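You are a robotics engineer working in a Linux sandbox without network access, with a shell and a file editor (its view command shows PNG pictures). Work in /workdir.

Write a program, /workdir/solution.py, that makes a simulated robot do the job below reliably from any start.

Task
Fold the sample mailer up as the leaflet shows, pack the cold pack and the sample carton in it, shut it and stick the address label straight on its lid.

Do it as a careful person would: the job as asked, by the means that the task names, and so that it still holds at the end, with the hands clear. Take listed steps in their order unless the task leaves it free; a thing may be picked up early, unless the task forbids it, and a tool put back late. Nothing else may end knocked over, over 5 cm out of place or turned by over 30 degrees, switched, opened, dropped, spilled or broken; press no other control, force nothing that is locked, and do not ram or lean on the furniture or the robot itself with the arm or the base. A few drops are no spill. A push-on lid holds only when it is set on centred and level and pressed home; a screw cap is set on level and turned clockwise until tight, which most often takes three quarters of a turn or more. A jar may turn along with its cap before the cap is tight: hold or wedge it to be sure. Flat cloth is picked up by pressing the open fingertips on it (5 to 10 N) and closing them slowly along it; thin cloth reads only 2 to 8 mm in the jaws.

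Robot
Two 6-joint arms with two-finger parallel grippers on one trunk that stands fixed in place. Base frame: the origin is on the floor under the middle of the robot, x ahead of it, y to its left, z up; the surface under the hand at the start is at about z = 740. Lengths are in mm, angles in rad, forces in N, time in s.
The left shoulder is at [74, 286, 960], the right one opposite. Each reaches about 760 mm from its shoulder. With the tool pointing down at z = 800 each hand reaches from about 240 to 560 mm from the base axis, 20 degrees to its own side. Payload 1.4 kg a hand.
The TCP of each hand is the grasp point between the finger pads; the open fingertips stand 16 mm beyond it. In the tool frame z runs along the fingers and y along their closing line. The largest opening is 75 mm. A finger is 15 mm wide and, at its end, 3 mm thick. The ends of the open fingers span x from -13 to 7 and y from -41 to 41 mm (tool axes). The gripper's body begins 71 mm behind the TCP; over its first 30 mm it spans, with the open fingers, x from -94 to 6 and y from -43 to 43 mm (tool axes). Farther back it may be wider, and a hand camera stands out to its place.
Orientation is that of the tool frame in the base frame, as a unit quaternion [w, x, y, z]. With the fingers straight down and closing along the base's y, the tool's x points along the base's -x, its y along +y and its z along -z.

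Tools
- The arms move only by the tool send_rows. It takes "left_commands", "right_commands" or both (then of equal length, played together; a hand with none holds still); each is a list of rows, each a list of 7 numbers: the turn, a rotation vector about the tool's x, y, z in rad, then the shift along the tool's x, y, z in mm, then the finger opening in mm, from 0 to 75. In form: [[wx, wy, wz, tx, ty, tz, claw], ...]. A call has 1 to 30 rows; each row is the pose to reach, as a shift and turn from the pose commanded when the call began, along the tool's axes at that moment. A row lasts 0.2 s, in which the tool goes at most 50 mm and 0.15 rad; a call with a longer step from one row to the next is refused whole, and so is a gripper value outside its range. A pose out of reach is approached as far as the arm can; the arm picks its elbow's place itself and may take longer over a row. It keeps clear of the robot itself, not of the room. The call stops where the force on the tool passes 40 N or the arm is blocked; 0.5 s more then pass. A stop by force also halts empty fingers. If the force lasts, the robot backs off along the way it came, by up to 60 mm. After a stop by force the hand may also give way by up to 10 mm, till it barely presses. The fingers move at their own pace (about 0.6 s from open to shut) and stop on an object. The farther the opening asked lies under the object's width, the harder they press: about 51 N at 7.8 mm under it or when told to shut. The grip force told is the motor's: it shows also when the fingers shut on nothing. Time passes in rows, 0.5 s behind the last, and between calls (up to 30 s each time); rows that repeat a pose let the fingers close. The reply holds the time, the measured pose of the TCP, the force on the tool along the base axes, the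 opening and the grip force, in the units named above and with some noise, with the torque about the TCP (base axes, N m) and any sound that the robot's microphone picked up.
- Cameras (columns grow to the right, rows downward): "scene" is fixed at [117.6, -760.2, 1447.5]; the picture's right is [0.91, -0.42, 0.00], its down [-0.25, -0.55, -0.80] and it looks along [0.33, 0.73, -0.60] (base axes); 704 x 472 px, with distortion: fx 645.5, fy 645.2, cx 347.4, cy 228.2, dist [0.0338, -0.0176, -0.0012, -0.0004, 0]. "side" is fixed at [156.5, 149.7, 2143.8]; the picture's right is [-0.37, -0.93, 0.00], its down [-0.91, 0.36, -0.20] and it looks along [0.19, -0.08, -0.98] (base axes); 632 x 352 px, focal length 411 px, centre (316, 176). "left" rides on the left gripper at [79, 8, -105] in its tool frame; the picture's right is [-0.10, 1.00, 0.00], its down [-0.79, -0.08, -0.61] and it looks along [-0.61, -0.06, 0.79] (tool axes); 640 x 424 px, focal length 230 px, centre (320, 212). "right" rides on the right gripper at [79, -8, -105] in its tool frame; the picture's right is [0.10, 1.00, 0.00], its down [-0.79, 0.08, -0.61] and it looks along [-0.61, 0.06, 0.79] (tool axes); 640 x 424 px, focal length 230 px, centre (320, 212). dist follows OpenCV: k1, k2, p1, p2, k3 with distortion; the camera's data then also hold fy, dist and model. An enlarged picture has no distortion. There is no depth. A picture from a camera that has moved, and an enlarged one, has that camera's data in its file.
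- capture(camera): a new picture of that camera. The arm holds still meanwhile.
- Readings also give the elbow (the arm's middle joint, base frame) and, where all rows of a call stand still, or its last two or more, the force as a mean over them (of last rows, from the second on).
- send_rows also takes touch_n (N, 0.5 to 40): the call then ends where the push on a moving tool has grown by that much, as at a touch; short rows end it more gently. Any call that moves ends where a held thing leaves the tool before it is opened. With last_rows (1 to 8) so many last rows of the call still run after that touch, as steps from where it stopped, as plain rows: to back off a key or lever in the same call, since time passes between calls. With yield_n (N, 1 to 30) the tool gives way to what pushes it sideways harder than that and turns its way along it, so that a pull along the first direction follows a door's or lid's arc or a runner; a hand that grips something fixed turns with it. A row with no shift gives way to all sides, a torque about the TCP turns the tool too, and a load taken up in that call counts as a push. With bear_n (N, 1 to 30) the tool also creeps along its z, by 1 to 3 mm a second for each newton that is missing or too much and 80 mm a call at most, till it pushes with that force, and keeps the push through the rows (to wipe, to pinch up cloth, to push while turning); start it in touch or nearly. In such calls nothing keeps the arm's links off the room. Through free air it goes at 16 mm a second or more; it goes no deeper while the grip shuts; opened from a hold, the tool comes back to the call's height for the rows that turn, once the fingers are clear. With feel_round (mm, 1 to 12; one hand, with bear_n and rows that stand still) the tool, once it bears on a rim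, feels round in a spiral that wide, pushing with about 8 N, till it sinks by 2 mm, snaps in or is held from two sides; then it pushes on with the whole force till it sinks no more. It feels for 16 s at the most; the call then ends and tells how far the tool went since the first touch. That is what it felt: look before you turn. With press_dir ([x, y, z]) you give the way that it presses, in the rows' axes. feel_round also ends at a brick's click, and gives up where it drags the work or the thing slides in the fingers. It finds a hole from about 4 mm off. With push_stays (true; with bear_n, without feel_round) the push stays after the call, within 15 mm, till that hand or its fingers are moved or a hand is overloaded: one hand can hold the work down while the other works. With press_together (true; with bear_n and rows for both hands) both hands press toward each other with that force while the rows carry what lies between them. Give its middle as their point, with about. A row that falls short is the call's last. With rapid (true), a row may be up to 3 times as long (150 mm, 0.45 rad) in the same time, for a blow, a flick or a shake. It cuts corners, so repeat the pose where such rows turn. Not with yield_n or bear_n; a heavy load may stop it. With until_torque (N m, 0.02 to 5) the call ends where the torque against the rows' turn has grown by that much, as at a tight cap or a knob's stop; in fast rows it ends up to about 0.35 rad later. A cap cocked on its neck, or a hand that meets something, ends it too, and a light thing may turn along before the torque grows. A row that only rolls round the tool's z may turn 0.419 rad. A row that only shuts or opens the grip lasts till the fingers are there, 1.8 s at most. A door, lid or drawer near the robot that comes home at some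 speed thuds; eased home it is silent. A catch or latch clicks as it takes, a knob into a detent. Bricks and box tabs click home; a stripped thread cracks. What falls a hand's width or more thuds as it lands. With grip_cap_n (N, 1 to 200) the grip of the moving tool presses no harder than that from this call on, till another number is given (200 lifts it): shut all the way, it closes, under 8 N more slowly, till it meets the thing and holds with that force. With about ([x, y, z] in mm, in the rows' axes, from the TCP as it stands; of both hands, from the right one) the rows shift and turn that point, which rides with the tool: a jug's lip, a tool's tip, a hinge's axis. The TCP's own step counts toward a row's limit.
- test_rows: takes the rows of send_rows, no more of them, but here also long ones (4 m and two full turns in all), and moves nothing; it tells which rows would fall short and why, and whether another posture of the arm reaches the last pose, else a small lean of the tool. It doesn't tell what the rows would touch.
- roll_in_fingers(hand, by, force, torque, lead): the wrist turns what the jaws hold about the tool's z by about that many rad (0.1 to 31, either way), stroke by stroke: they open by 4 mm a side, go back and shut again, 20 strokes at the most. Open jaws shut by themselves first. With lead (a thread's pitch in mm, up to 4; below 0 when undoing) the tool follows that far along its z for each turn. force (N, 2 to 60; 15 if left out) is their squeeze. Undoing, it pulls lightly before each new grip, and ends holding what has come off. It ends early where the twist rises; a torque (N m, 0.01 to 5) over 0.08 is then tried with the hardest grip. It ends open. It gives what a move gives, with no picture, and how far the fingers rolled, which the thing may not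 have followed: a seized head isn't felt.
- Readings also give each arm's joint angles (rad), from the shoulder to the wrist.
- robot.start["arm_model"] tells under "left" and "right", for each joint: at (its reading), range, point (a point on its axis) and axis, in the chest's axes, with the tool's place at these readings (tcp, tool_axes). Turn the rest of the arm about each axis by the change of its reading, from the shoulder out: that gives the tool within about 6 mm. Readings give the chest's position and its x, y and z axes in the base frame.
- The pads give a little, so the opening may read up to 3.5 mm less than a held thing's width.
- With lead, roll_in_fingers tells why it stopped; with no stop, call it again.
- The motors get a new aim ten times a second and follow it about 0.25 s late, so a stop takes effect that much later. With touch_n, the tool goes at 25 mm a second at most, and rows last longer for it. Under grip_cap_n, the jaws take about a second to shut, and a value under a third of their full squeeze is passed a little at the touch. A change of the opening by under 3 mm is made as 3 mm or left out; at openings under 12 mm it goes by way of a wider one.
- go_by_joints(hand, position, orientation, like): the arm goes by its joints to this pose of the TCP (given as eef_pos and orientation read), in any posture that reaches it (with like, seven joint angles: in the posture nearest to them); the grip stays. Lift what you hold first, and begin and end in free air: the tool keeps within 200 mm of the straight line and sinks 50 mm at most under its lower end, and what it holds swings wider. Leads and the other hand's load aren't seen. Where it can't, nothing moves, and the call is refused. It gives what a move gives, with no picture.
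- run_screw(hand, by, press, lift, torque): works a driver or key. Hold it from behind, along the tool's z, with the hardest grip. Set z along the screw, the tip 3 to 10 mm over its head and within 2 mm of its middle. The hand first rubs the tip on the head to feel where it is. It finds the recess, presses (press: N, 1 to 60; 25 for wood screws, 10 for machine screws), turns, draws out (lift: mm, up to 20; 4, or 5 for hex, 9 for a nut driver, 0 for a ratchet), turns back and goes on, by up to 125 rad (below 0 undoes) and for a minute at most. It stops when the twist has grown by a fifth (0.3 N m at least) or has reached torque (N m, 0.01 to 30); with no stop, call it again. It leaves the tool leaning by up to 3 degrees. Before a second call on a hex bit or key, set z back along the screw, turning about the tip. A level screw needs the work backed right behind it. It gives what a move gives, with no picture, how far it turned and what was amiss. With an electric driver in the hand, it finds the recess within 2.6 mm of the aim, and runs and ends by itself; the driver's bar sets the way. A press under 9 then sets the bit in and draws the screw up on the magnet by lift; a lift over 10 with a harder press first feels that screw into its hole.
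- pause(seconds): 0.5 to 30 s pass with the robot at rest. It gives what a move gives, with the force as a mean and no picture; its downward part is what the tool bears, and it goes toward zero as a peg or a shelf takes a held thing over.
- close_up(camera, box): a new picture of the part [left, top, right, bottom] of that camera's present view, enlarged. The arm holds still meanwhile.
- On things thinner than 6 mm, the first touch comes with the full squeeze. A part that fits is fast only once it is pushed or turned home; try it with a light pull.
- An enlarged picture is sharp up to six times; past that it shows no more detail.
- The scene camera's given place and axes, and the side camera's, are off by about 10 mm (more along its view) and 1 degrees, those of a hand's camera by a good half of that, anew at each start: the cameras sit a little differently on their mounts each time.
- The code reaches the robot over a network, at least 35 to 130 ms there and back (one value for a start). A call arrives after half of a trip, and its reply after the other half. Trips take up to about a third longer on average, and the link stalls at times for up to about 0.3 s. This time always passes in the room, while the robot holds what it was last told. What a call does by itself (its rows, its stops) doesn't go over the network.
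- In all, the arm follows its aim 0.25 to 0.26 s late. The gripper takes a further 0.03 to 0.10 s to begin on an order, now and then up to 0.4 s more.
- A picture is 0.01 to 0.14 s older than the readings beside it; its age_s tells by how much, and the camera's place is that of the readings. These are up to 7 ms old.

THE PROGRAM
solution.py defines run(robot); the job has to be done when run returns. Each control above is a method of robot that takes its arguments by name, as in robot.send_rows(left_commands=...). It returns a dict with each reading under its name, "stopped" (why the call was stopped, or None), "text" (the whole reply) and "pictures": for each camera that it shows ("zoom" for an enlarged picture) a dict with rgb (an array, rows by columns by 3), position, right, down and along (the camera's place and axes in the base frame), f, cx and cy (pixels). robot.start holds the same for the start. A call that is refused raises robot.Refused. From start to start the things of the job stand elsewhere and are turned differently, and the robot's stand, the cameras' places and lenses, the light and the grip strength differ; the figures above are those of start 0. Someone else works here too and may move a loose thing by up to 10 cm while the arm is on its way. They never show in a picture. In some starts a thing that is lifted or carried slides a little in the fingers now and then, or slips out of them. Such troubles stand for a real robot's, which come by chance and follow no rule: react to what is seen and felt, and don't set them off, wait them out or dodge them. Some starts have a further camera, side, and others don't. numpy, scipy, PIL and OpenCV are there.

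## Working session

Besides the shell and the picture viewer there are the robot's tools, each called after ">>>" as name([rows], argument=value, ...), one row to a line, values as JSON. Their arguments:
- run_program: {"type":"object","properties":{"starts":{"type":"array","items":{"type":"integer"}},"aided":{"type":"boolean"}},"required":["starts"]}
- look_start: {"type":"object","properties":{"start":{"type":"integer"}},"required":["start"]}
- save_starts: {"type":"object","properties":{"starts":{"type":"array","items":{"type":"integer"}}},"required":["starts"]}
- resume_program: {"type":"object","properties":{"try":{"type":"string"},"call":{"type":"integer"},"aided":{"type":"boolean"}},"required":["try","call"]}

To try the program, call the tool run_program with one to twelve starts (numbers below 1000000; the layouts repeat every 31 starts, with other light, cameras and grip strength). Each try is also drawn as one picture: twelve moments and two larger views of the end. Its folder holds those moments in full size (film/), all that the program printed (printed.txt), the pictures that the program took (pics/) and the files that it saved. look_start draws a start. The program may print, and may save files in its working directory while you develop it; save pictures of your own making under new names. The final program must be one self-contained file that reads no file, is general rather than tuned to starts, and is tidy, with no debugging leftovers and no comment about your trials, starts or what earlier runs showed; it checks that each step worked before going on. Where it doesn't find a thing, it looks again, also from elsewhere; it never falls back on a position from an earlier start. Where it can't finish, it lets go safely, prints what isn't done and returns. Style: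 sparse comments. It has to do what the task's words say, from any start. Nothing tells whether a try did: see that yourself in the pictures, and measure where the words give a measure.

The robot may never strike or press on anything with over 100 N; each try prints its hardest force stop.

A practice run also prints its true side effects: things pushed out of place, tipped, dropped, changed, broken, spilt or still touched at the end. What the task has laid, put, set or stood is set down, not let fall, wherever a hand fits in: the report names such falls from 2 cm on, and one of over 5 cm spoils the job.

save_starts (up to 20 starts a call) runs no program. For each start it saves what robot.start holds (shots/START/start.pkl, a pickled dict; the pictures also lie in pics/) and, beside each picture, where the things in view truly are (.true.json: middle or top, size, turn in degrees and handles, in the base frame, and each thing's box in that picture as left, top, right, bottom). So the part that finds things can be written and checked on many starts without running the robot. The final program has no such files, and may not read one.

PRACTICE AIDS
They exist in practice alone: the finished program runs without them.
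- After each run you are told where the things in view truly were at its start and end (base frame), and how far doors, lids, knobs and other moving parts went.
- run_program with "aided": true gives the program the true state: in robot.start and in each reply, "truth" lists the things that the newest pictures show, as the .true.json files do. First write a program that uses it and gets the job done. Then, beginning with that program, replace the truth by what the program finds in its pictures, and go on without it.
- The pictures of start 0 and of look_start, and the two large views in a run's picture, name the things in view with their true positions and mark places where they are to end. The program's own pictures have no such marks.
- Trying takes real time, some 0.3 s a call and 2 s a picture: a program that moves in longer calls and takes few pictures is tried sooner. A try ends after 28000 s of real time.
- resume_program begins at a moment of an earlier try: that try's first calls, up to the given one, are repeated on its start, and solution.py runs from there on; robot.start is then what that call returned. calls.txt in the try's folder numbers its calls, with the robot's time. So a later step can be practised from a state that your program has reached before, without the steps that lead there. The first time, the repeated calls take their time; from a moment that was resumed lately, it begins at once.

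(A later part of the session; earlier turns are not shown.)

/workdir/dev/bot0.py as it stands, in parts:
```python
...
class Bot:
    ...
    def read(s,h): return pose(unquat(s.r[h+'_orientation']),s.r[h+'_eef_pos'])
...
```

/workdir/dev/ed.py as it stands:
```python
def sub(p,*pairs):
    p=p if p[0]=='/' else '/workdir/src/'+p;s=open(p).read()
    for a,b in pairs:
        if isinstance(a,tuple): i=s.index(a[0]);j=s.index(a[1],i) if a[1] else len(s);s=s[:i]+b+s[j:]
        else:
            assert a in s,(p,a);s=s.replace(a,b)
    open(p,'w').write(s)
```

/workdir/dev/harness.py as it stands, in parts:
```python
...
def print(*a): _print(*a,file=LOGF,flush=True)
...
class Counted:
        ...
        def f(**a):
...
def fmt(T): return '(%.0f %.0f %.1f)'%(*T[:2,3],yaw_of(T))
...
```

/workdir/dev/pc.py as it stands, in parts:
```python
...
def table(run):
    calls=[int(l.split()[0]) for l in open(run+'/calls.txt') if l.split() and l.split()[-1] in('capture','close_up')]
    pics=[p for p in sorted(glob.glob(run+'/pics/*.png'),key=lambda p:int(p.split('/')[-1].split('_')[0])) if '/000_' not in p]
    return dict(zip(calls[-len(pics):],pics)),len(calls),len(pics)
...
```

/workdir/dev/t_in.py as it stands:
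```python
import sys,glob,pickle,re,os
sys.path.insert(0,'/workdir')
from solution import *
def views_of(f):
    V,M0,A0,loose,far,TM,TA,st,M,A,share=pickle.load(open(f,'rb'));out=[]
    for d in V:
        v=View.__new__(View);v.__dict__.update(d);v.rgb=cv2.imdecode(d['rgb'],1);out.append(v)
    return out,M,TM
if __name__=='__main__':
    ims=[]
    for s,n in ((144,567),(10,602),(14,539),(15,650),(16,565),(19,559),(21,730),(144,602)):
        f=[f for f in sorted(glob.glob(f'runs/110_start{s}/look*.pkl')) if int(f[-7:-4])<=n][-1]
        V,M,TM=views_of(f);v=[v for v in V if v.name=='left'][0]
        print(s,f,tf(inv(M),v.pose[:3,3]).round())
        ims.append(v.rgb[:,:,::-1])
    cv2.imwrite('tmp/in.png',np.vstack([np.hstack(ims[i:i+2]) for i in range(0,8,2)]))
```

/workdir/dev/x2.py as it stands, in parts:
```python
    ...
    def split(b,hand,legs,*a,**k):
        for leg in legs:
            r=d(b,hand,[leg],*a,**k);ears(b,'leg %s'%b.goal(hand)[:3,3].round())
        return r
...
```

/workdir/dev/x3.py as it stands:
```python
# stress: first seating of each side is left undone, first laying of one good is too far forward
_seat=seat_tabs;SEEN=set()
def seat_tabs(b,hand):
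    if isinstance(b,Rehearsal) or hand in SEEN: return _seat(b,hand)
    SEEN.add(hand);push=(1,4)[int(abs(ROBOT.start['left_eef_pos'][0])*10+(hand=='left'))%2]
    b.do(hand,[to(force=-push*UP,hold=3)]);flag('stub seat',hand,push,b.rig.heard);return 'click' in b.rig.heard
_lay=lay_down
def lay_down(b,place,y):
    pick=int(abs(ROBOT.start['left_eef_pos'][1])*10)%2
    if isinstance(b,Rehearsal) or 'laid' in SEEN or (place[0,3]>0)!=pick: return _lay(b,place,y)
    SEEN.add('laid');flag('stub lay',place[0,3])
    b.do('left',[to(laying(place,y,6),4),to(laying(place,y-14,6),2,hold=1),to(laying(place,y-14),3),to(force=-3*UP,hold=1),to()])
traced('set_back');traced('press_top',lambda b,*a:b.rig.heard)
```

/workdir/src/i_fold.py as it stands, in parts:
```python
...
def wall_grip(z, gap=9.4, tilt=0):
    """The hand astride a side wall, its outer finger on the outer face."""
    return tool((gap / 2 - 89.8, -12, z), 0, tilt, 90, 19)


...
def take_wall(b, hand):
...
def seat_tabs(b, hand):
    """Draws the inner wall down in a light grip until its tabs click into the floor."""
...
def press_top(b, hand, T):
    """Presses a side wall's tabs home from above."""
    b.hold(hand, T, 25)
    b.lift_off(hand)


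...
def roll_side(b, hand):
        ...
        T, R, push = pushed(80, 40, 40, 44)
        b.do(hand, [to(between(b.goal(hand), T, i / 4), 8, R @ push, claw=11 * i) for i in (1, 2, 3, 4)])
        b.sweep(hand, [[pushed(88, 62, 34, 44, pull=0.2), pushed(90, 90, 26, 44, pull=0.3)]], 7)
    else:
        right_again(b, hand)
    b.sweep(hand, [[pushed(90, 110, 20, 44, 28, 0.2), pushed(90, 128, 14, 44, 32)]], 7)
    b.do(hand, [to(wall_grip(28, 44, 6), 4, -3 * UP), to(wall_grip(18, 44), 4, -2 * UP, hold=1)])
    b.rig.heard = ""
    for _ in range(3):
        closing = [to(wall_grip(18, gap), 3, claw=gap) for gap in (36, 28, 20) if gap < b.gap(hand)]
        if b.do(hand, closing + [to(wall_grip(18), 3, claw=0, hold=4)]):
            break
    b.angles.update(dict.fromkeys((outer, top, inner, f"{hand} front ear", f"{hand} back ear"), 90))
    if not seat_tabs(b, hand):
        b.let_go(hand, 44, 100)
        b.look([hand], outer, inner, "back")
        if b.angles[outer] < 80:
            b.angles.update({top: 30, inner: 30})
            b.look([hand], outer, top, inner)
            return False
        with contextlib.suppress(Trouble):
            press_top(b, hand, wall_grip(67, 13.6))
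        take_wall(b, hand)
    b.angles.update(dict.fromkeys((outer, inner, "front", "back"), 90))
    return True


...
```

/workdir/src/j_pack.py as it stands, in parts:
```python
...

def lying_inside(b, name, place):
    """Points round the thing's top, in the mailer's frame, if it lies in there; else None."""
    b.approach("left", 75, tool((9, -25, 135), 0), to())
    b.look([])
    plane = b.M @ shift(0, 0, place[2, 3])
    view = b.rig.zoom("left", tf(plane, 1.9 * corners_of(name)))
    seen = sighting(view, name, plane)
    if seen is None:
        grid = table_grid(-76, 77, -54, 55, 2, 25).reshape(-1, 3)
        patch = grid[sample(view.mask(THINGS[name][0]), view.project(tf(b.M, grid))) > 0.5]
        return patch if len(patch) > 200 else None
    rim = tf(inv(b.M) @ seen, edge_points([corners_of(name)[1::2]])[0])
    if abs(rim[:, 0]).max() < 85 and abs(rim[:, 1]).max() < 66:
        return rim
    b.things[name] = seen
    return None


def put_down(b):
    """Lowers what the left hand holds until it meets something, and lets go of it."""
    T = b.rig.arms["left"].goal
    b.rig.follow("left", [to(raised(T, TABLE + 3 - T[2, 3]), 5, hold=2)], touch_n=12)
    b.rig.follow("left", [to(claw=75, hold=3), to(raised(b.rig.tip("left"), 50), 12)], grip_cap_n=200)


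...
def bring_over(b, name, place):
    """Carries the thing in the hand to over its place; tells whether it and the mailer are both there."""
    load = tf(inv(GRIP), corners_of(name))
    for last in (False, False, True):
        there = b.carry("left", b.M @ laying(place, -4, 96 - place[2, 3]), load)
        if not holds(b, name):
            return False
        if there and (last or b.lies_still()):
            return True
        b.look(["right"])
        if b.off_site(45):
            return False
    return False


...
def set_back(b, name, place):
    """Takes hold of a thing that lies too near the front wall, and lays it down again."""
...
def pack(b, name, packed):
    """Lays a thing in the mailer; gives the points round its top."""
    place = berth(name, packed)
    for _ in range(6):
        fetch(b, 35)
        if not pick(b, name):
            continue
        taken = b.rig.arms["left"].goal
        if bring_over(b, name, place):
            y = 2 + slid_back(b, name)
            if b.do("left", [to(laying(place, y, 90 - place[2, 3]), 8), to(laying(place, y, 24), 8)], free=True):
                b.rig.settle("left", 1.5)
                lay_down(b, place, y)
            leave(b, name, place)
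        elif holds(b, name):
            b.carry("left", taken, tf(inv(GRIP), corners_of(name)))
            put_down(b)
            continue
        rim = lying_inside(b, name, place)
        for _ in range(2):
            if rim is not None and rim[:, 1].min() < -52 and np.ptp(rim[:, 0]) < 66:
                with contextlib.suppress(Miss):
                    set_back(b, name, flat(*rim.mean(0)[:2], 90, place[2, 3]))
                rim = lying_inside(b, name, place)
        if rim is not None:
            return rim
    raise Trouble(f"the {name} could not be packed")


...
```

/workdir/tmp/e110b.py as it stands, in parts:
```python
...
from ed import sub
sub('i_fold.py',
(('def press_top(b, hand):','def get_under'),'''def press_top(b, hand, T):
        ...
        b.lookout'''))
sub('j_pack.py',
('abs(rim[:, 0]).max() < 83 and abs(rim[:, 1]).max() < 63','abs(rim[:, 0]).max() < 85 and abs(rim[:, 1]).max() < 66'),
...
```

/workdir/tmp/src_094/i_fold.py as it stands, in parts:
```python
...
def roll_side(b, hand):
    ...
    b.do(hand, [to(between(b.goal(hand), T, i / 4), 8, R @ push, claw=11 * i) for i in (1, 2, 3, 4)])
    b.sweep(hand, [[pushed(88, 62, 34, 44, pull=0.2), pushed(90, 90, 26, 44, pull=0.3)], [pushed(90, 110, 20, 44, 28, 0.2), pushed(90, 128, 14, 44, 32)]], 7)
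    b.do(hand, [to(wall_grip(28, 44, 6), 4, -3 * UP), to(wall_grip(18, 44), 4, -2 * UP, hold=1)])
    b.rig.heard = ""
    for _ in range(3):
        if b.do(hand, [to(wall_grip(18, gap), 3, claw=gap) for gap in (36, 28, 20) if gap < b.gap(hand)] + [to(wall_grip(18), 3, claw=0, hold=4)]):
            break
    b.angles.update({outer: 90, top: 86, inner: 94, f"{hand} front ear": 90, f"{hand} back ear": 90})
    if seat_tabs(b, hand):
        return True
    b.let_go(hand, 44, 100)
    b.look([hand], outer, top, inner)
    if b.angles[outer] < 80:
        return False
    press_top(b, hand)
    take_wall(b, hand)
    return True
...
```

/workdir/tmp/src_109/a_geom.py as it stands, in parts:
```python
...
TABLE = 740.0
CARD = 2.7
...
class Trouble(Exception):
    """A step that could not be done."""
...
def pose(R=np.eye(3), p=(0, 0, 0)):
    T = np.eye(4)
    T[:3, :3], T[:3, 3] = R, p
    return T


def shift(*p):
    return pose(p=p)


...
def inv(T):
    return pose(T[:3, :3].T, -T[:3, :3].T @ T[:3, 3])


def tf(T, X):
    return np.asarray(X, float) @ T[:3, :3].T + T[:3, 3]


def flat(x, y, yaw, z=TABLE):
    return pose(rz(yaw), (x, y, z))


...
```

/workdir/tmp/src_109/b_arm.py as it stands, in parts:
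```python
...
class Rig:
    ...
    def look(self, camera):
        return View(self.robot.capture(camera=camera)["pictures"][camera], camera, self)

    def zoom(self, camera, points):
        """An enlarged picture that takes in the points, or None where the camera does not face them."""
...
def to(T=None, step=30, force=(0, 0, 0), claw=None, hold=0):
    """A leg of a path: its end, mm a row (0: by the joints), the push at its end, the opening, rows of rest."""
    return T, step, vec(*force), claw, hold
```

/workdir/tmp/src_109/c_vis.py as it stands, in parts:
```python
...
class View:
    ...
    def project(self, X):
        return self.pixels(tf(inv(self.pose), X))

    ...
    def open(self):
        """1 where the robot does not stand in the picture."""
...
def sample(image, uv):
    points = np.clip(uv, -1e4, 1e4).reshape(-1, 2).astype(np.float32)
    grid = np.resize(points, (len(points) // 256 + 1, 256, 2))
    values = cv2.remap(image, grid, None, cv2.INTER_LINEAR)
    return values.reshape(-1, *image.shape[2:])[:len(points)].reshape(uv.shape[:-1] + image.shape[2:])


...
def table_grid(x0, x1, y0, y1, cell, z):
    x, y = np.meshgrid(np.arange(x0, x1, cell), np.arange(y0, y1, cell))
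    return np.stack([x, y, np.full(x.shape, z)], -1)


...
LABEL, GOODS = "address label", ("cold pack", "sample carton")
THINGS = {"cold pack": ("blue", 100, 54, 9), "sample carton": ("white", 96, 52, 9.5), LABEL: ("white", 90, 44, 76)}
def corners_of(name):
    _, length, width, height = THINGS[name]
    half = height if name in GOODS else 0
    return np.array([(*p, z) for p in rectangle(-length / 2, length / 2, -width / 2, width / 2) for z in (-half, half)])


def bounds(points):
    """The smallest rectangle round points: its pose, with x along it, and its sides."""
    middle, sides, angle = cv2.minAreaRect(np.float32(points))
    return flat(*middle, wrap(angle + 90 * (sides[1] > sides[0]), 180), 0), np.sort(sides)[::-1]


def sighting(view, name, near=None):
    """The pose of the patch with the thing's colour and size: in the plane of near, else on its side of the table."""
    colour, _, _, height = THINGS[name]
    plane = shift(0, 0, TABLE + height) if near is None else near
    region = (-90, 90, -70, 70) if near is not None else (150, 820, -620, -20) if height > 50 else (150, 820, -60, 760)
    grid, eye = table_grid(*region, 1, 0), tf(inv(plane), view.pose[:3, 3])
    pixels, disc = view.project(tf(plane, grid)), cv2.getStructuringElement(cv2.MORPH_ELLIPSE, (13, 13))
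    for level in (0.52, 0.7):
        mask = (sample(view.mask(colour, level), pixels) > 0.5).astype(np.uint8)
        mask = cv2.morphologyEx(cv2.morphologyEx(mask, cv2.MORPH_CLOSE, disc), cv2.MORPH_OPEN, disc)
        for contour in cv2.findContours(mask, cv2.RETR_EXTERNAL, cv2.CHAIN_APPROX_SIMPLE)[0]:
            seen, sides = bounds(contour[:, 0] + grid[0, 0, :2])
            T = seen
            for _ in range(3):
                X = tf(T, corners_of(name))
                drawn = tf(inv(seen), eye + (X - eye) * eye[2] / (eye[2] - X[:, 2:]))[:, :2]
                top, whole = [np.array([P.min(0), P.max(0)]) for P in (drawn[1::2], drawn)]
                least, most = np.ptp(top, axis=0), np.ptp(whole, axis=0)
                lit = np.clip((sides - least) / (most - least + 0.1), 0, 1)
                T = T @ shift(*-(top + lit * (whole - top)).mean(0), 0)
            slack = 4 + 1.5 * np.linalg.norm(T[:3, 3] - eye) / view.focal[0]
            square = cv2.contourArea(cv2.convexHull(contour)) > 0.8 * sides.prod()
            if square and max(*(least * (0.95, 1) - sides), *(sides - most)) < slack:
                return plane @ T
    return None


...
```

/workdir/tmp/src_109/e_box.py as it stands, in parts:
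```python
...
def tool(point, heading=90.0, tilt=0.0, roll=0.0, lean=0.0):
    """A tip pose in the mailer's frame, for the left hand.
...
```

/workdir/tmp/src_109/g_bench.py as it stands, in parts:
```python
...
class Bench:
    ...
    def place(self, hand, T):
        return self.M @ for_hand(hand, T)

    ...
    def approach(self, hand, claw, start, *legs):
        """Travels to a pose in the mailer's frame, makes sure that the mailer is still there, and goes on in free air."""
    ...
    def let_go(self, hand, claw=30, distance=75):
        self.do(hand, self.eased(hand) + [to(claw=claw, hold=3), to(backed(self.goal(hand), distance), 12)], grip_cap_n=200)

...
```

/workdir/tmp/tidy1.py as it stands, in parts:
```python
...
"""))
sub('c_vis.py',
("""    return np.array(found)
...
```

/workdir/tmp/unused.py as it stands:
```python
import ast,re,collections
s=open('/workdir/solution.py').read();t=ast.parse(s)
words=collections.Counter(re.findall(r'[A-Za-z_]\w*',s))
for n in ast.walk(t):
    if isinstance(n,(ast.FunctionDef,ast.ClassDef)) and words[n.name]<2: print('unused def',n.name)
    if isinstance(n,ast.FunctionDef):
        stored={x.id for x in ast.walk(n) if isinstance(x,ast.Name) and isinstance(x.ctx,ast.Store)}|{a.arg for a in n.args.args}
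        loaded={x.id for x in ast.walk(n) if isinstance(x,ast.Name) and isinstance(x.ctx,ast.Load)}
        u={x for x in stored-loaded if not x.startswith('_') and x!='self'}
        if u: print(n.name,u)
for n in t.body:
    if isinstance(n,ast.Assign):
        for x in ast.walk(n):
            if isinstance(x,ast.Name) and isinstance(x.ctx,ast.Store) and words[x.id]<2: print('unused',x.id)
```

```bash
cd /workdir && cp -r src tmp/src_110 && python - <<'EOF'
import sys;sys.path.insert(0,'dev')
from ed import sub
sub('c_vis.py',
(('def sighting(view','            T = seen'),'''def outlines(view, colour, plane, region, level=0.52):
    """The outlines, in a plane, of the patches that show in this colour."""
    grid, disc = table_grid(*region, 1, 0), cv2.getStructuringElement(cv2.MORPH_ELLIPSE, (13, 13))
    mask = (sample(view.mask(colour, level), view.project(tf(plane, grid))) > 0.5).astype(np.uint8)
    mask = cv2.morphologyEx(cv2.morphologyEx(mask, cv2.MORPH_CLOSE, disc), cv2.MORPH_OPEN, disc)
    contours = cv2.findContours(mask, cv2.RETR_EXTERNAL, cv2.CHAIN_APPROX_NONE)[0]
    return [np.float32(contour[:, 0] + grid[0, 0, :2]) for contour in contours]


def sighting(view, name, near=None):
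    """The pose of the patch with the thing's colour and size: in the plane of near, else on its side of the table."""
    colour, _, _, height = THINGS[name]
    plane = shift(0, 0, TABLE + height) if near is None else near
    region = (-90, 90, -70, 70) if near is not None else (150, 820, -620, -20) if height > 50 else (150, 820, -60, 760)
    eye = tf(inv(plane), view.pose[:3, 3])
    for level in (0.52, 0.7):
        for outline in outlines(view, colour, plane, region, level):
            seen, sides = bounds(outline)
'''),
('cv2.convexHull(contour)) > 0.8','cv2.convexHull(outline)) > 0.8'))
EOF
python dev/build.py && cat > dev/t_in3.py <<'EOF'
import sys
sys.path.insert(0,'/workdir/dev')
from t_in import *
for d in sorted(glob.glob('runs/099_start*'))+sorted(glob.glob('runs/10[0-7]_start*'))+sorted(glob.glob('runs/11[0-9]_start*')):
    if not os.path.exists(d+'/log.txt'): continue
    L=open(d+'/log.txt').read();looks=sorted(glob.glob(d+'/look*.pkl'))
    for m in re.finditer(r'sight (\d+) lying_inside (\w+ \w+) (none|\([^)]*\)) true \(([^)]*)\) z(\d+)',L):
        n=int(m[1]);c=[f for f in looks if int(f[-7:-4])<=n]
        if not c or n-int(c[-1][-7:-4])>3: continue
        V,M,TM=views_of(c[-1]);v=[v for v in V if v.name=='left']
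        if not v or TM is None: continue
        v=v[0];name=m[2];t=inv(TM)@flat(*map(float,m[4].split()));o=''
        for nm in GOODS:
            colour,l,w,h=THINGS[nm]
            O=outlines(v,colour,M@shift(0,0,CARD+2*h),(-90,90,-70,70))
            big=max(O,key=cv2.contourArea,default=None)
            if nm==name: o+=' MAIN '+('none' if big is None else 'area %.2f y %.0f..%.0f x %.0f..%.0f'%(cv2.contourArea(big)/l/w,big[:,1].min(),big[:,1].max(),big[:,0].min(),big[:,0].max()))+' true y %.0f..%.0f x %.0f'%(t[1,3]-l/2,t[1,3]+l/2,t[0,3])
            elif name==GOODS[0]: o+=' | letters %.2f'%(0 if big is None else cv2.contourArea(big)/l/w)
        print(d[5:],name[:4],o)
EOF
python dev/t_in3.py
```

```text
099_start1 cold  MAIN area 0.86 y -47..49 x 6..60 true y -47..53 x 36 | letters 0.11
099_start1 samp  MAIN area 0.09 y -15..12 x 25..48 true y 6..102 x -258
099_start1 samp  MAIN area 0.93 y -44..50 x -56..-4 true y -44..52 x -30
099_start13 cold  MAIN area 0.83 y -47..51 x 7..61 true y -46..54 x 35 | letters 0.11
099_start13 samp  MAIN area 0.91 y -47..46 x -56..-4 true y -47..49 x -31
099_start20 cold  MAIN area 0.93 y -45..52 x 9..65 true y -45..55 x 40 | letters 0.11
099_start20 samp  MAIN area 0.91 y -38..52 x -55..-4 true y -39..57 x -29
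099_start9 cold  MAIN area 0.83 y -49..45 x 10..62 true y -50..50 x 38 | letters 0.14
099_start9 samp  MAIN area 0.91 y -47..47 x -54..-3 true y -47..49 x -30
100_start38 cold  MAIN area 0.84 y -44..50 x 11..63 true y -47..53 x 40 | letters 0.05
100_start38 samp  MAIN area 0.81 y -35..51 x -53..-2 true y -39..57 x -28
100_start39 cold  MAIN area 0.81 y -42..50 x 6..58 true y -42..58 x 34 | letters 0.00
100_start39 samp  MAIN area 0.83 y -40..49 x -57..-6 true y -44..52 x -32
100_start46 cold  MAIN area 0.71 y -46..44 x 8..60 true y -46..54 x 36 | letters 0.11
100_start46 samp  MAIN area 0.88 y -38..53 x -55..-4 true y -42..54 x -29
100_start53 cold  MAIN area 0.82 y -46..49 x 11..64 true y -49..51 x 39 | letters 0.15
100_start53 samp  MAIN area 0.90 y -34..56 x -49..3 true y -40..56 x -24
100_start59 cold  MAIN area 0.82 y -43..51 x 8..61 true y -42..58 x 38 | letters 0.14
100_start59 samp  MAIN area 0.88 y -42..49 x -58..-6 true y -41..55 x -32
100_start60 cold  MAIN area 0.89 y -47..49 x 6..59 true y -47..53 x 35 | letters 0.14
100_start60 samp  MAIN area 0.91 y -43..49 x -56..-4 true y -41..55 x -29
103_start62 cold  MAIN area 0.91 y -44..53 x 10..63 true y -44..56 x 39 | letters 0.10
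103_start62 samp  MAIN area 0.89 y -40..50 x -56..-3 true y -40..56 x -30
103_start64 cold  MAIN area 0.94 y -43..55 x 8..65 true y -44..56 x 37 | letters 0.17
103_start64 samp  MAIN area 0.86 y -39..51 x -55..-4 true y -38..58 x -30
103_start65 cold  MAIN area 0.82 y -48..48 x 9..63 true y -50..50 x 37 | letters 0.15
103_start65 samp  MAIN area 0.90 y -40..51 x -57..-6 true y -39..57 x -32
103_start66 cold  MAIN area 0.87 y -44..52 x 9..61 true y -44..56 x 37 | letters 0.00
103_start66 samp  MAIN area 0.89 y -44..49 x -55..-4 true y -45..51 x -29
103_start68 cold  MAIN area 0.86 y -43..54 x 9..62 true y -44..56 x 38 | letters 0.11
103_start68 samp  MAIN area 0.90 y -38..54 x -53..-1 true y -41..55 x -26
103_start71 cold  MAIN area 0.89 y -49..48 x 6..61 true y -49..51 x 36 | letters 0.12
103_start71 samp  MAIN area 0.91 y -47..47 x -55..-4 true y -47..49 x -30
103_start72 cold  MAIN area 0.85 y -45..50 x 10..64 true y -45..55 x 39 | letters 0.12
103_start72 samp  MAIN area 0.89 y -40..51 x -54..-3 true y -38..58 x -29
103_start73 cold  MAIN area 0.73 y -48..45 x 12..64 true y -50..50 x 43 | letters 0.00
103_start73 samp  MAIN none true y -51..45 x -328
103_start73 samp  MAIN area 0.89 y -44..50 x -55..-3 true y -45..51 x -28
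103_start74 cold  MAIN area 0.92 y -44..53 x 7..60 true y -43..57 x 36 | letters 0.09
103_start74 samp  MAIN area 0.90 y -40..52 x -57..-6 true y -42..54 x -31
103_start80 cold  MAIN area 0.76 y -44..49 x 12..61 true y -42..58 x 38 | letters 0.00
103_start80 samp  MAIN area 0.90 y -44..47 x -55..-4 true y -42..54 x -30
103_start83 cold  MAIN area 0.87 y -47..49 x 6..60 true y -48..52 x 35 | letters 0.15
103_start83 samp  MAIN area 0.90 y -40..51 x -55..-2 true y -40..56 x -29
103_start88 cold  MAIN area 0.82 y -44..51 x 8..61 true y -44..56 x 37 | letters 0.06
103_start88 samp  MAIN area 0.88 y -38..52 x -56..-5 true y -41..55 x -31
107_start34 cold  MAIN area 0.80 y -47..49 x 10..63 true y -47..53 x 37 | letters 0.14
107_start34 samp  MAIN area 0.92 y -39..52 x -54..-2 true y -38..58 x -30
107_start36 cold  MAIN area 0.90 y -45..52 x 9..62 true y -45..55 x 37 | letters 0.12
107_start36 samp  MAIN area 0.95 y -43..52 x -55..-3 true y -44..52 x -29
107_start40 cold  MAIN area 0.84 y -48..48 x 10..62 true y -47..53 x 38 | letters 0.10
107_start40 samp  MAIN area 0.90 y -47..46 x -57..-5 true y -47..49 x -31
107_start45 cold  MAIN area 0.91 y -47..49 x 10..64 true y -47..53 x 38 | letters 0.08
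107_start45 samp  MAIN area 0.89 y -42..49 x -57..-6 true y -45..51 x -33
107_start47 cold  MAIN area 0.80 y -47..47 x 9..62 true y -48..52 x 37 | letters 0.11
107_start47 samp  MAIN area 0.89 y -44..47 x -54..-3 true y -44..52 x -29
107_start48 cold  MAIN area 0.91 y -43..53 x 7..60 true y -43..57 x 36 | letters 0.15
107_start48 samp  MAIN area 0.93 y -42..52 x -57..-5 true y -43..53 x -30
107_start50 cold  MAIN area 0.81 y -43..53 x 6..59 true y -42..58 x 35 | letters 0.05
107_start50 samp  MAIN area 0.89 y -40..51 x -55..-4 true y -39..57 x -30
107_start54 cold  MAIN area 0.85 y -43..54 x 8..62 true y -43..57 x 37 | letters 0.17
107_start54 samp  MAIN area 0.93 y -40..54 x -54..-2 true y -42..54 x -28
107_start55 cold  MAIN area 0.88 y -47..48 x 11..65 true y -48..52 x 41 | letters 0.14
107_start55 samp  MAIN area 0.93 y -50..42 x -57..-5 true y -53..43 x -30
107_start56 cold  MAIN area 0.75 y -46..46 x 10..64 true y -46..54 x 40 | letters 0.09
107_start56 samp  MAIN area 0.90 y -44..49 x -55..-3 true y -46..50 x -30
107_start58 cold  MAIN area 0.86 y -46..51 x 7..60 true y -46..54 x 36 | letters 0.06
107_start58 samp  MAIN area 0.89 y -45..47 x -57..-6 true y -48..48 x -31
107_start61 cold  MAIN area 0.88 y -43..54 x 5..59 true y -43..57 x 34 | letters 0.14
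107_start61 samp  MAIN area 0.91 y -40..51 x -56..-5 true y -41..55 x -31
110_start10 cold  MAIN area 0.75 y -51..38 x 4..57 true y -56..44 x 34 | letters 0.14
110_start10 samp  MAIN area 0.90 y -39..53 x -54..-2 true y -39..57 x -30
110_start128 cold  MAIN area 0.86 y -52..41 x 7..60 true y -56..44 x 34 | letters 0.02
110_start128 cold  MAIN area 0.85 y -44..51 x 5..58 true y -43..57 x 34 | letters 0.00
110_start128 samp  MAIN area 0.79 y -37..49 x -55..-5 true y -40..56 x -30
110_start132 cold  MAIN area 0.86 y -47..48 x 7..60 true y -47..53 x 36 | letters 0.00
110_start132 samp  MAIN area 0.88 y -51..37 x -55..-4 true y -57..39 x -29
110_start132 samp  MAIN area 0.90 y -42..50 x -54..-2 true y -44..52 x -27
110_start135 cold  MAIN area 0.90 y -43..53 x 7..60 true y -43..57 x 36 | letters 0.10
110_start135 samp  MAIN area 0.09 y -5..22 x 22..44 true y -65..31 x -198
110_start135 samp  MAIN area 0.90 y -53..38 x -59..-7 true y -57..39 x -33
110_start135 samp  MAIN area 0.90 y -38..54 x -60..-8 true y -41..55 x -34
110_start14 cold  MAIN area 0.80 y -51..38 x 8..61 true y -57..43 x 36 | letters 0.12
110_start14 samp  MAIN area 0.90 y -37..54 x -55..-3 true y -40..56 x -30
110_start144 cold  MAIN area 0.78 y -48..40 x 7..58 true y -55..45 x 37 | letters 0.00
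110_start144 samp  MAIN area 0.83 y -40..47 x -54..-2 true y -39..57 x -27
110_start15 cold  MAIN none true y 148..248 x -272 | letters 0.00
110_start15 cold  MAIN area 0.85 y -43..52 x 6..60 true y -43..57 x 34 | letters 0.14
110_start15 samp  MAIN area 0.87 y -50..38 x -59..-7 true y -57..39 x -34
110_start16 cold  MAIN area 0.76 y -48..41 x 5..59 true y -58..42 x 34 | letters 0.16
110_start16 samp  MAIN area 0.92 y -39..52 x -57..-6 true y -39..57 x -31
110_start19 cold  MAIN area 0.76 y -50..41 x 7..61 true y -58..42 x 36 | letters 0.06
110_start19 samp  MAIN area 0.88 y -39..51 x -54..-3 true y -39..57 x -29
110_start21 cold  MAIN area 0.84 y -54..43 x 12..67 true y -45..55 x 40 | letters 0.14
110_start21 cold  MAIN area 0.83 y -52..45 x 11..67 true y -43..57 x 40 | letters 0.15
110_start21 cold  MAIN area 0.84 y -42..54 x 10..63 true y -43..57 x 39 | letters 0.14
110_start21 samp  MAIN area 0.82 y -50..34 x -59..-7 true y -57..39 x -34
110_start98 cold  MAIN area 0.81 y -49..41 x 8..60 true y -56..44 x 35 | letters 0.00
110_start98 cold  MAIN area 0.86 y -44..52 x 5..58 true y -44..56 x 34 | letters 0.00
110_start98 samp  MAIN area 0.78 y -37..48 x -55..-4 true y -41..55 x -29
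```

```bash
cd /workdir && python - <<'EOF'
import sys;sys.path.insert(0,'dev')
from ed import sub
sub('j_pack.py',
(('def lying_inside(','def put_down('),'''def lying_inside(b, name, place):
    """Points round the lit part of the thing's top, in the mailer's frame, if it lies in there; else None."""
    colour, length, width, height = THINGS[name]
    b.look(["left"])
    b.approach("left", 75, tool((9, -25, 135), 0), to())
    top = shift(0, 0, place[2, 3] + height)
    view = b.rig.zoom("left", tf(b.M @ top, 1.9 * corners_of(name)))
    for outline in outlines(view, colour, b.M @ top, (-90, 90, -70, 70)):
        if cv2.contourArea(outline) > 0.3 * length * width and (abs(outline) < (86, 67)).all():
            return tf(top, np.pad(outline, ((0, 0), (0, 1))))
    return None


'''),
(('        rim = lying_inside(b, name, place)\n        for _','    raise Trouble(f"the {name} could not be packed")'),'''        for last in (False, False, True):
            rim = lying_inside(b, name, place)
            if rim is None:
                break
            x, y, _ = (rim.min(0) + rim.max(0)) / 2
            if last or y > -1 or np.ptp(rim[:, 0]) > 66:
                return rim
            with contextlib.suppress(Miss):
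                set_back(b, name, flat(x, max(-7, y - 2), 90, place[2, 3]))
'''))
sub('i_fold.py',
(('    if not seat_tabs(b, hand):\n','    b.angles.update(dict.fromkeys((outer, inner, "front", "back"), 90))'),'''    for _ in range(3):
        if "click" in b.rig.heard or seat_tabs(b, hand):
            break
        b.let_go(hand, 44, 100)
        b.look([hand], outer, inner, "back")
        if b.angles[outer] < 80:
            b.angles.update({top: 30, inner: 30})
            b.look([hand], outer, top, inner)
            return False
        with contextlib.suppress(Trouble):
            press_top(b, hand, wall_grip(67, 13.6))
        take_wall(b, hand)
'''))
EOF
grep -n -B3 -A28 'def find(' src/*.py; grep -h -E 'heard' runs/10[37]_start*/log.txt | sed -E 's/^ +\[[0-9]+\] //' | cut -c1-60 | sort | uniq -c | sort -rn
```

```text
src/e_fit.py-58-        kept = (behind[:, 0].min(0) > -4) & (depth > -5) & marked
src/e_fit.py-59-        return X[kept], N[kept], panel[kept], np.isinf(depth[kept])
src/e_fit.py-60-
src/e_fit.py:61:    def find(self, X, N, outer, reach):
src/e_fit.py-62-        """For each point, how far across its edge the picture has one, and how clear that is (0 to 1)."""
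src/e_fit.py-63-        s = np.arange(-reach - 3, reach + 3.01, 0.5)
src/e_fit.py-64-        u = self.view.project(X)
src/e_fit.py-65-        pixels = u[:, None] + (self.view.project(X + N) - u)[:, None] * s[:, None]
src/e_fit.py-66-        red, tint, card, free = (sample(image, pixels) for image in (self.red, self.tint, self.card, self.open))
src/e_fit.py-67-        s, rows = s[6:-6], np.arange(len(X))
src/e_fit.py-68-        silhouette = (tint[:, 4:-8] - tint[:, 8:-4]) * card[:, :-12] * (1 - card[:, 12:]) / (0.4 * tint.max(1, keepdims=True) + 8)
src/e_fit.py-69-        shading = abs(red[:, 4:-8] - red[:, 8:-4]) * card[:, :-12] / (0.3 * red.max(1, keepdims=True) + 8)
src/e_fit.py-70-        drop = np.where(outer[:, None], silhouette, shading) * (free[:, 12:] > 0.99)
src/e_fit.py-71-        k = np.clip(np.argmax(drop * (1 - 0.4 * abs(s) / reach), 1), 1, len(s) - 2)
src/e_fit.py-72-        before, peak, after = drop[rows, k - 1], drop[rows, k], drop[rows, k + 1]
src/e_fit.py-73-        offset = s[k] + 0.25 * np.clip((before - after) / np.minimum(before - 2 * peak + after, -1e-3), -2, 2)
src/e_fit.py-74-        return offset, np.clip(1.5 * peak - 0.2, 0, 1) * np.where(outer, 1, 0.6)
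src/e_fit.py-75-
src/e_fit.py-76-
src/e_fit.py-77-def frames_of(M, angles):
src/e_fit.py-78-    return [M @ frame(panel, angles) for panel in PANELS]
src/e_fit.py-79-
src/e_fit.py-80-
src/e_fit.py-81-def mailer_points(M, angles):
src/e_fit.py-82-    """Points on the rims and in the middles of all panels."""
src/e_fit.py-83-    flat_points = [np.vstack([P[::3], P.mean(0)]) for P, _ in RIMS]
src/e_fit.py-84-    return np.vstack([tf(F, np.c_[P, 0 * P[:, 0]]) for F, P in zip(frames_of(M, angles), flat_points)])
src/e_fit.py-85-
src/e_fit.py-86-
src/e_fit.py-87-def search_place(pictures, M, angles, reach, turn):
src/e_fit.py-88-    """The place near M at which the silhouette fits the card's colour best."""
src/e_fit.py-89-    steps = np.arange(-reach, reach + 1, 5.0)
--
src/h_setup.py-54-    yield from (vec(x, y * SIDE[hand]) for y in (330, 500, 160, 0) for x in (300, 450, 600))
src/h_setup.py-55-
src/h_setup.py-56-
src/h_setup.py:57:def find(b, name, views=()):
src/h_setup.py-58-    """Finds a loose thing and measures its pose from close by."""
src/h_setup.py-59-    hand = "right" if name == LABEL else "left"
src/h_setup.py-60-    for place in likely_places(b, hand, name, views):
src/h_setup.py-61-        for _ in range(3):
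src/h_setup.py-62-            above = overlook(b.solids(hand), hand, vec(*place, TABLE + THINGS[name][3]), 110)
src/h_setup.py-63-            if above is None:
src/h_setup.py-64-                break
src/h_setup.py-65-            b.travel(hand, above, 60)
src/h_setup.py-66-            T = sighting(b.rig.look(hand), name)
src/h_setup.py-67-            if T is None:
src/h_setup.py-68-                break
src/h_setup.py-69-            if np.linalg.norm(T[:2, 3] - place) < 45:
src/h_setup.py-70-                return note(b, name, T)
src/h_setup.py-71-            place = T[:2, 3]
src/h_setup.py-72-    raise Trouble(f"the {name} could not be found")
src/h_setup.py-73-
src/h_setup.py-74-
src/h_setup.py-75-def survey_room(b):
src/h_setup.py-76-    for hand in HANDS:
src/h_setup.py-77-        b.rig.jump(hand, park(hand))
src/h_setup.py-78-    find_mailer(b)
src/h_setup.py-79-    views = views_of_table(b)
src/h_setup.py-80-    clear, edge = find_leaflet(views)
src/h_setup.py-81-    if clear > 0.15:
src/h_setup.py-82-        b.room.blocks["leaflet"] = Block(edge @ shift(150, 0, 0), (150, 240), 260)
src/h_setup.py-83-    clear, edge = find_table_edge(views)
src/h_setup.py-84-    if clear > 0.1:
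src/h_setup.py-85-        b.room.edge = edge
     48 seat_tabs ['heard: click, click'] click, click
```

```bash
cd /workdir && python - <<'EOF'
import sys;sys.path.insert(0,'dev')
from ed import sub
sub('i_fold.py',('if "click" in b.rig.heard or seat_tabs(b, hand):','if seat_tabs(b, hand):'))
EOF
cat >> dev/x3.py <<'EOF'
_in=lying_inside
def lying_inside(b,name,place):
    r=_in(b,name,place)
    if not isinstance(b,Rehearsal):
        t=ROBOT.last.get(name);X=t and inv(b.M)@b.off@flat(*t['centre'][:2],t['yaw'])
        print('  inside',ROBOT.n,name,None if r is None else ((r.min(0)+r.max(0))/2,np.ptp(r,axis=0)),'true',t and fmt(X))
    return r
EOF
grep -n 'lying_inside\|reach_inside\|Rehearsal(' src/*.py; python dev/build.py && python tmp/unused.py; python dev/build.py dev keep quiet lab dev/x3.py && python -c "import ast;ast.parse(open('solution.py').read())"
```

```text
src/g_bench.py:264:class Rehearsal(Bench):
src/h_setup.py:129:    b.stages = Rehearsal([raise_walls, fold_ears, roll_sides, reach_inside, fold_flaps, shut_lid]).stages
src/j_pack.py:54:def reach_inside(b):
src/j_pack.py:60:def lying_inside(b, name, place):
src/j_pack.py:144:            rim = lying_inside(b, name, place)
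```

>>> run_program(starts=[10,14,21,98,18,144,15,16,19,23,24,25], aided=true)

```text
start 10: the program ran to its end; ended at 1499 s after 803 calls; force stops 0; side effects: none; picture: runs/111_start10/film.png
truly, at the start (base frame, mm): sample mailer middle [465.0, 16.0, 741.0], turned 121.0 degrees; cold pack middle [509.0, 386.0, 749.0], turned -133.0 degrees; sample mailer inside top [461.0, 14.0, 743.0], turned 121.0 degrees; sample carton middle [341.0, 332.0, 749.0], turned -120.0 degrees; address label middle [486.0, -392.0, 816.0], turned -127.0 degrees; sample mailer lid middle [311.0, -77.0, 741.0], turned to -0.0 degrees (shut 90.0, open 0.0); sample mailer tuck flap middle [238.0, -121.0, 741.0], turned to -0.0 degrees (shut 90.0, open 0.0); sample mailer right lid wing middle [259.0, 9.0, 741.0], turned to 0.0 degrees (shut 90.0, open 0.0); sample mailer right inner wall middle [366.0, 178.0, 741.0], turned to 0.0 degrees (shut 90.0, open 0.0); sample mailer back wall middle [387.0, -31.0, 741.0], turned to -0.0 degrees (shut 90.0, open 0.0); sample mailer right wall top middle [384.0, 149.0, 741.0], turned to 0.0 degrees (shut 90.0, open 0.0); sample mailer right back ear middle [331.0, 65.0, 741.0], turned to 0.0 degrees (shut 90.0, open 0.0); sample mailer left lid wing middle [363.0, -163.0, 741.0], turned to 0.0 degrees (shut 90.0, open 0.0); sample mailer right outer wall middle [402.0, 119.0, 741.0], turned to -0.0 degrees (shut 90.0, open 0.0); sample mailer left back ear middle [446.0, -125.0, 741.0], turned to 0.0 degrees (shut 90.0, open 0.0); sample mailer right front ear middle [483.0, 158.0, 741.0], turned to -0.0 degrees (shut 90.0, open 0.0)
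truly, at the end (base frame, mm): sample mailer middle [386.0, 65.0, 741.0], turned -79.0 degrees; cold pack middle [397.0, 36.0, 752.0], turned -169.0 degrees; sample mailer inside top [390.0, 66.0, 743.0], turned -79.0 degrees; sample carton middle [388.0, 103.0, 752.0], turned -169.0 degrees; address label middle [394.0, 46.0, 804.0], turned -80.0 degrees; label feeder middle [535.0, -429.0, 777.0], turned -127.0 degrees; sample mailer left wall top middle [370.0, 149.0, 805.0], turned to 89.3 degrees (shut 90.0, open 0.0); sample mailer left front ear middle [337.0, 142.0, 772.0], turned to 89.5 degrees (shut 90.0, open 0.0); sample mailer left outer wall middle [369.0, 152.0, 773.0], turned to 89.6 degrees (shut 90.0, open 0.0); sample mailer left inner wall middle [371.0, 145.0, 774.0], turned to 90.1 degrees (shut 90.0, open 0.0); sample mailer left back ear middle [401.0, 155.0, 771.0], turned to 89.5 degrees (shut 90.0, open 0.0); sample mailer left lid wing middle [375.0, 124.0, 786.0], turned to 135.3 degrees (shut 90.0, open 0.0)
truly, parts that move: sample mailer lid turns from 90 (shut) to 0 (open) degrees: -0 at the start, -1.2 to 91.4 on the way, 91.2 at the end; sample mailer tuck flap turns from 90 (shut) to 0 (open) degrees: -0 at the start, -0 to 136.3 on the way, 88.4 at the end; sample mailer right lid wing turns from 90 (shut) to 0 (open) degrees: 0 at the start, -2.2 to 148.6 on the way, 89.1 at the end; sample mailer right inner wall turns from 90 (shut) to 0 (open) degrees: 0 at the start, 0 to 109.2 on the way, 89.9 at the end; sample mailer back wall turns from 90 (shut) to 0 (open) degrees: -0 at the start, -1.1 to 150.3 on the way, 91.1 at the end; sample mailer right wall top turns from 90 (shut) to 0 (open) degrees: 0 at the start, -0.3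 to 99.2 on the way, 89.4 at the end; sample mailer right back ear turns from 90 (shut) to 0 (open) degrees: 0 at the start, -37.6 to 172 on the way, 89.7 at the end; sample mailer left lid wing turns from 90 (shut) to 0 (open) degrees: 0 at the start, 0 to 172 on the way, 135.3 at the end
[423] stop in roll_side<roll_sides stopped in row 6 (left hand): the held thing left the tool; the commanded pose is now the measured one
[426] stub seat left 1 
[437] failed roll_side_left gaps 60.5 2.3 FW88 BW87 LFE90 LBE90 LO50 LT57 LI61 RFE93 RBE95
[478] stub seat right 4 
[556] stub lay 36.0
[710] failed shut_lid gaps 59.8 59.8 FW90 BW90 LID82 TK89 LFE90 LBE90 LO90 LT90 LI90 LW101 RFE90 RBE90 RO90 RT90 RI90 RW87
done calls 803 pics 269 2130s

start 14: the program ran to its end; ended at 1431 s after 784 calls; force stops 0; side effects: none; picture: runs/111_start14/film.png
truly, at the start (base frame, mm): sample mailer middle [431.0, -21.0, 741.0], turned -107.0 degrees; cold pack middle [435.0, 339.0, 749.0], turned -26.0 degrees; sample mailer inside top [435.0, -22.0, 743.0], turned -107.0 degrees; sample carton middle [310.0, 442.0, 749.0], turned 87.0 degrees; address label middle [482.0, -318.0, 816.0], turned -96.0 degrees; sample mailer right front ear middle [313.0, -100.0, 741.0], turned to -0.0 degrees (shut 90.0, open 0.0); sample mailer right outer wall middle [395.0, -135.0, 741.0], turned to -0.0 degrees (shut 90.0, open 0.0); sample mailer left front ear middle [379.0, 112.0, 741.0], turned to -0.0 degrees (shut 90.0, open 0.0); sample mailer right wall top middle [384.0, -169.0, 741.0], turned to 0.0 degrees (shut 90.0, open 0.0); sample mailer right inner wall middle [374.0, -201.0, 741.0], turned to 0.0 degrees (shut 90.0, open 0.0); sample mailer front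 wall middle [345.0, 6.0, 741.0], turned to 0.0 degrees (shut 90.0, open 0.0); sample mailer left inner wall middle [488.0, 159.0, 741.0], turned to 0.0 degrees (shut 90.0, open 0.0); sample mailer left wall top middle [478.0, 127.0, 741.0], turned to 0.0 degrees (shut 90.0, open 0.0); sample mailer left outer wall middle [467.0, 93.0, 741.0], turned to -0.0 degrees (shut 90.0, open 0.0); sample mailer right back ear middle [483.0, -154.0, 741.0], turned to 0.0 degrees (shut 90.0, open 0.0); sample mailer back wall middle [518.0, -48.0, 741.0], turned to -0.0 degrees (shut 90.0, open 0.0)
truly, at the end (base frame, mm): sample mailer middle [391.0, 94.0, 741.0], turned -83.0 degrees; cold pack middle [398.0, 62.0, 752.0], turned 7.0 degrees; sample mailer inside top [395.0, 95.0, 743.0], turned -83.0 degrees; sample carton middle [391.0, 125.0, 752.0], turned 7.0 degrees; address label middle [396.0, 76.0, 804.0], turned -83.0 degrees; sample mailer left wall top middle [380.0, 179.0, 805.0], turned to 89.0 degrees (shut 90.0, open 0.0); sample mailer left front ear middle [347.0, 174.0, 772.0], turned to 89.5 degrees (shut 90.0, open 0.0); sample mailer left outer wall middle [380.0, 182.0, 773.0], turned to 89.6 degrees (shut 90.0, open 0.0); sample mailer left inner wall middle [381.0, 175.0, 774.0], turned to 90.4 degrees (shut 90.0, open 0.0); sample mailer left lid wing middle [383.0, 165.0, 779.0], turned to 103.1 degrees (shut 90.0, open 0.0); sample mailer left back ear middle [412.0, 183.0, 771.0], turned to 89.5 degrees (shut 90.0, open 0.0); label feeder middle [543.0, -325.0, 777.0], turned -96.0 degrees; sample mailer front wall middle [332.0, 87.0, 773.0], turned to 89.4 degrees (shut 90.0, open 0.0); sample mailer lid middle [391.0, 94.0, 802.0], turned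 to 91.4 degrees (shut 90.0, open 0.0); sample mailer tuck flap middle [335.0, 87.0, 772.0], turned to 88.2 degrees (shut 90.0, open 0.0)
truly, parts that move: sample mailer right front ear turns from 90 (shut) to 0 (open) degrees: -0 at the start, -0 to 172 on the way, 89.5 at the end; sample mailer right outer wall turns from 90 (shut) to 0 (open) degrees: -0 at the start, -0 to 90.5 on the way, 89.6 at the end; sample mailer left front ear turns from 90 (shut) to 0 (open) degrees: -0 at the start, -0 to 171.9 on the way, 89.5 at the end; sample mailer right wall top turns from 90 (shut) to 0 (open) degrees: 0 at the start, -0.3 to 99.4 on the way, 92.3 at the end; sample mailer right inner wall turns from 90 (shut) to 0 (open) degrees: 0 at the start, 0 to 108.2 on the way, 87.1 at the end; sample mailer front wall turns from 90 (shut) to 0 (open) degrees: 0 at the start, 0 to 90.8 on the way, 89.4 at the end; sample mailer left inner wall turns from 90 (shut) to 0 (open) degrees: 0 at the start, 0 to 111.6 on the way, 90.4 at the end; sample mailer left wall top turns from 90 (shut) to 0 (open) degrees: 0 at the start, 0 to 92.8 on the way, 89 at the end
[380] stub seat left 1 
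[390] failed roll_side_left gaps 59.5 2.2 FW91 BW86 LFE90 LBE90 LO51 LT50 LI66 RFE94 RBE89
[429] stop in roll_side<roll_sides stopped in row 6 (right hand): the held thing left the tool; the commanded pose is now the measured one
[432] stub seat right 4 
[520] stub lay 36.0
[568] stop in bring_over<pack stopped in row 6 (left hand): the held thing left the tool; the commanded pose is now the measured one
done calls 784 pics 273 1989s

start 21: the program ran to its end; ended at 1590 s after 847 calls; force stops 1, the hardest at 40 N; side effects: none; picture: runs/111_start21/film.png
truly, at the start (base frame, mm): sample mailer middle [446.0, 135.0, 741.0], turned 27.0 degrees; cold pack middle [619.0, 505.0, 749.0], turned 152.0 degrees; sample mailer inside top [444.0, 139.0, 743.0], turned 27.0 degrees; sample carton middle [576.0, 372.0, 749.0], turned -179.0 degrees; address label middle [447.0, -219.0, 816.0], turned -126.0 degrees; sample mailer left inner wall middle [277.0, 49.0, 741.0], turned to -0.0 degrees (shut 90.0, open 0.0); sample mailer left wall top middle [308.0, 65.0, 741.0], turned to -0.0 degrees (shut 90.0, open 0.0); sample mailer left front ear middle [387.0, 5.0, 741.0], turned to -0.0 degrees (shut 90.0, open 0.0); sample mailer left outer wall middle [339.0, 81.0, 741.0], turned to -0.0 degrees (shut 90.0, open 0.0); sample mailer left back ear middle [306.0, 164.0, 741.0], turned to 0.0 degrees (shut 90.0, open 0.0); sample mailer front wall middle [487.0, 55.0, 741.0], turned to 0.0 degrees (shut 90.0, open 0.0); sample mailer tuck flap middle [325.0, 371.0, 741.0], turned to -0.0 degrees (shut 90.0, open 0.0); sample mailer left lid wing middle [274.0, 250.0, 741.0], turned to 0.0 degrees (shut 90.0, open 0.0); sample mailer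 back wall middle [404.0, 216.0, 741.0], turned to -0.0 degrees (shut 90.0, open 0.0); label feeder middle [496.0, -255.0, 777.0], turned -126.0 degrees; sample mailer lid middle [364.0, 295.0, 741.0], turned to -0.0 degrees (shut 90.0, open 0.0)
truly, at the end (base frame, mm): sample mailer middle [405.0, 140.0, 741.0], turned -74.0 degrees; cold pack middle [418.0, 106.0, 752.0], turned -165.0 degrees; sample mailer inside top [409.0, 141.0, 743.0], turned -74.0 degrees; sample carton middle [400.0, 171.0, 752.0], turned -165.0 degrees; address label middle [403.0, 131.0, 804.0], turned -73.0 degrees; sample mailer left wall top middle [382.0, 222.0, 805.0], turned to 88.9 degrees (shut 90.0, open 0.0); sample mailer left front ear middle [350.0, 213.0, 772.0], turned to 89.5 degrees (shut 90.0, open 0.0); sample mailer left outer wall middle [381.0, 225.0, 773.0], turned to 89.6 degrees (shut 90.0, open 0.0); sample mailer left inner wall middle [383.0, 218.0, 774.0], turned to 90.4 degrees (shut 90.0, open 0.0); sample mailer left lid wing middle [386.0, 209.0, 779.0], turned to 103.1 degrees (shut 90.0, open 0.0); sample mailer left back ear middle [413.0, 230.0, 771.0], turned to 89.5 degrees (shut 90.0, open 0.0); label feeder middle [496.0, -255.0, 777.0], turned -126.0 degrees; sample mailer lid middle [405.0, 140.0, 802.0], turned to 91.5 degrees (shut 90.0, open 0.0); sample mailer front wall middle [347.0, 124.0, 773.0], turned to 89.4 degrees (shut 90.0, open 0.0); sample mailer tuck flap middle [350.0, 125.0, 772.0], turned to 88.1 degrees (shut 90.0, open 0.0); sample mailer back wall middle [461.0, 155.0, 773.0], turned to 90.8 degrees (shut 90.0, open 0.0)
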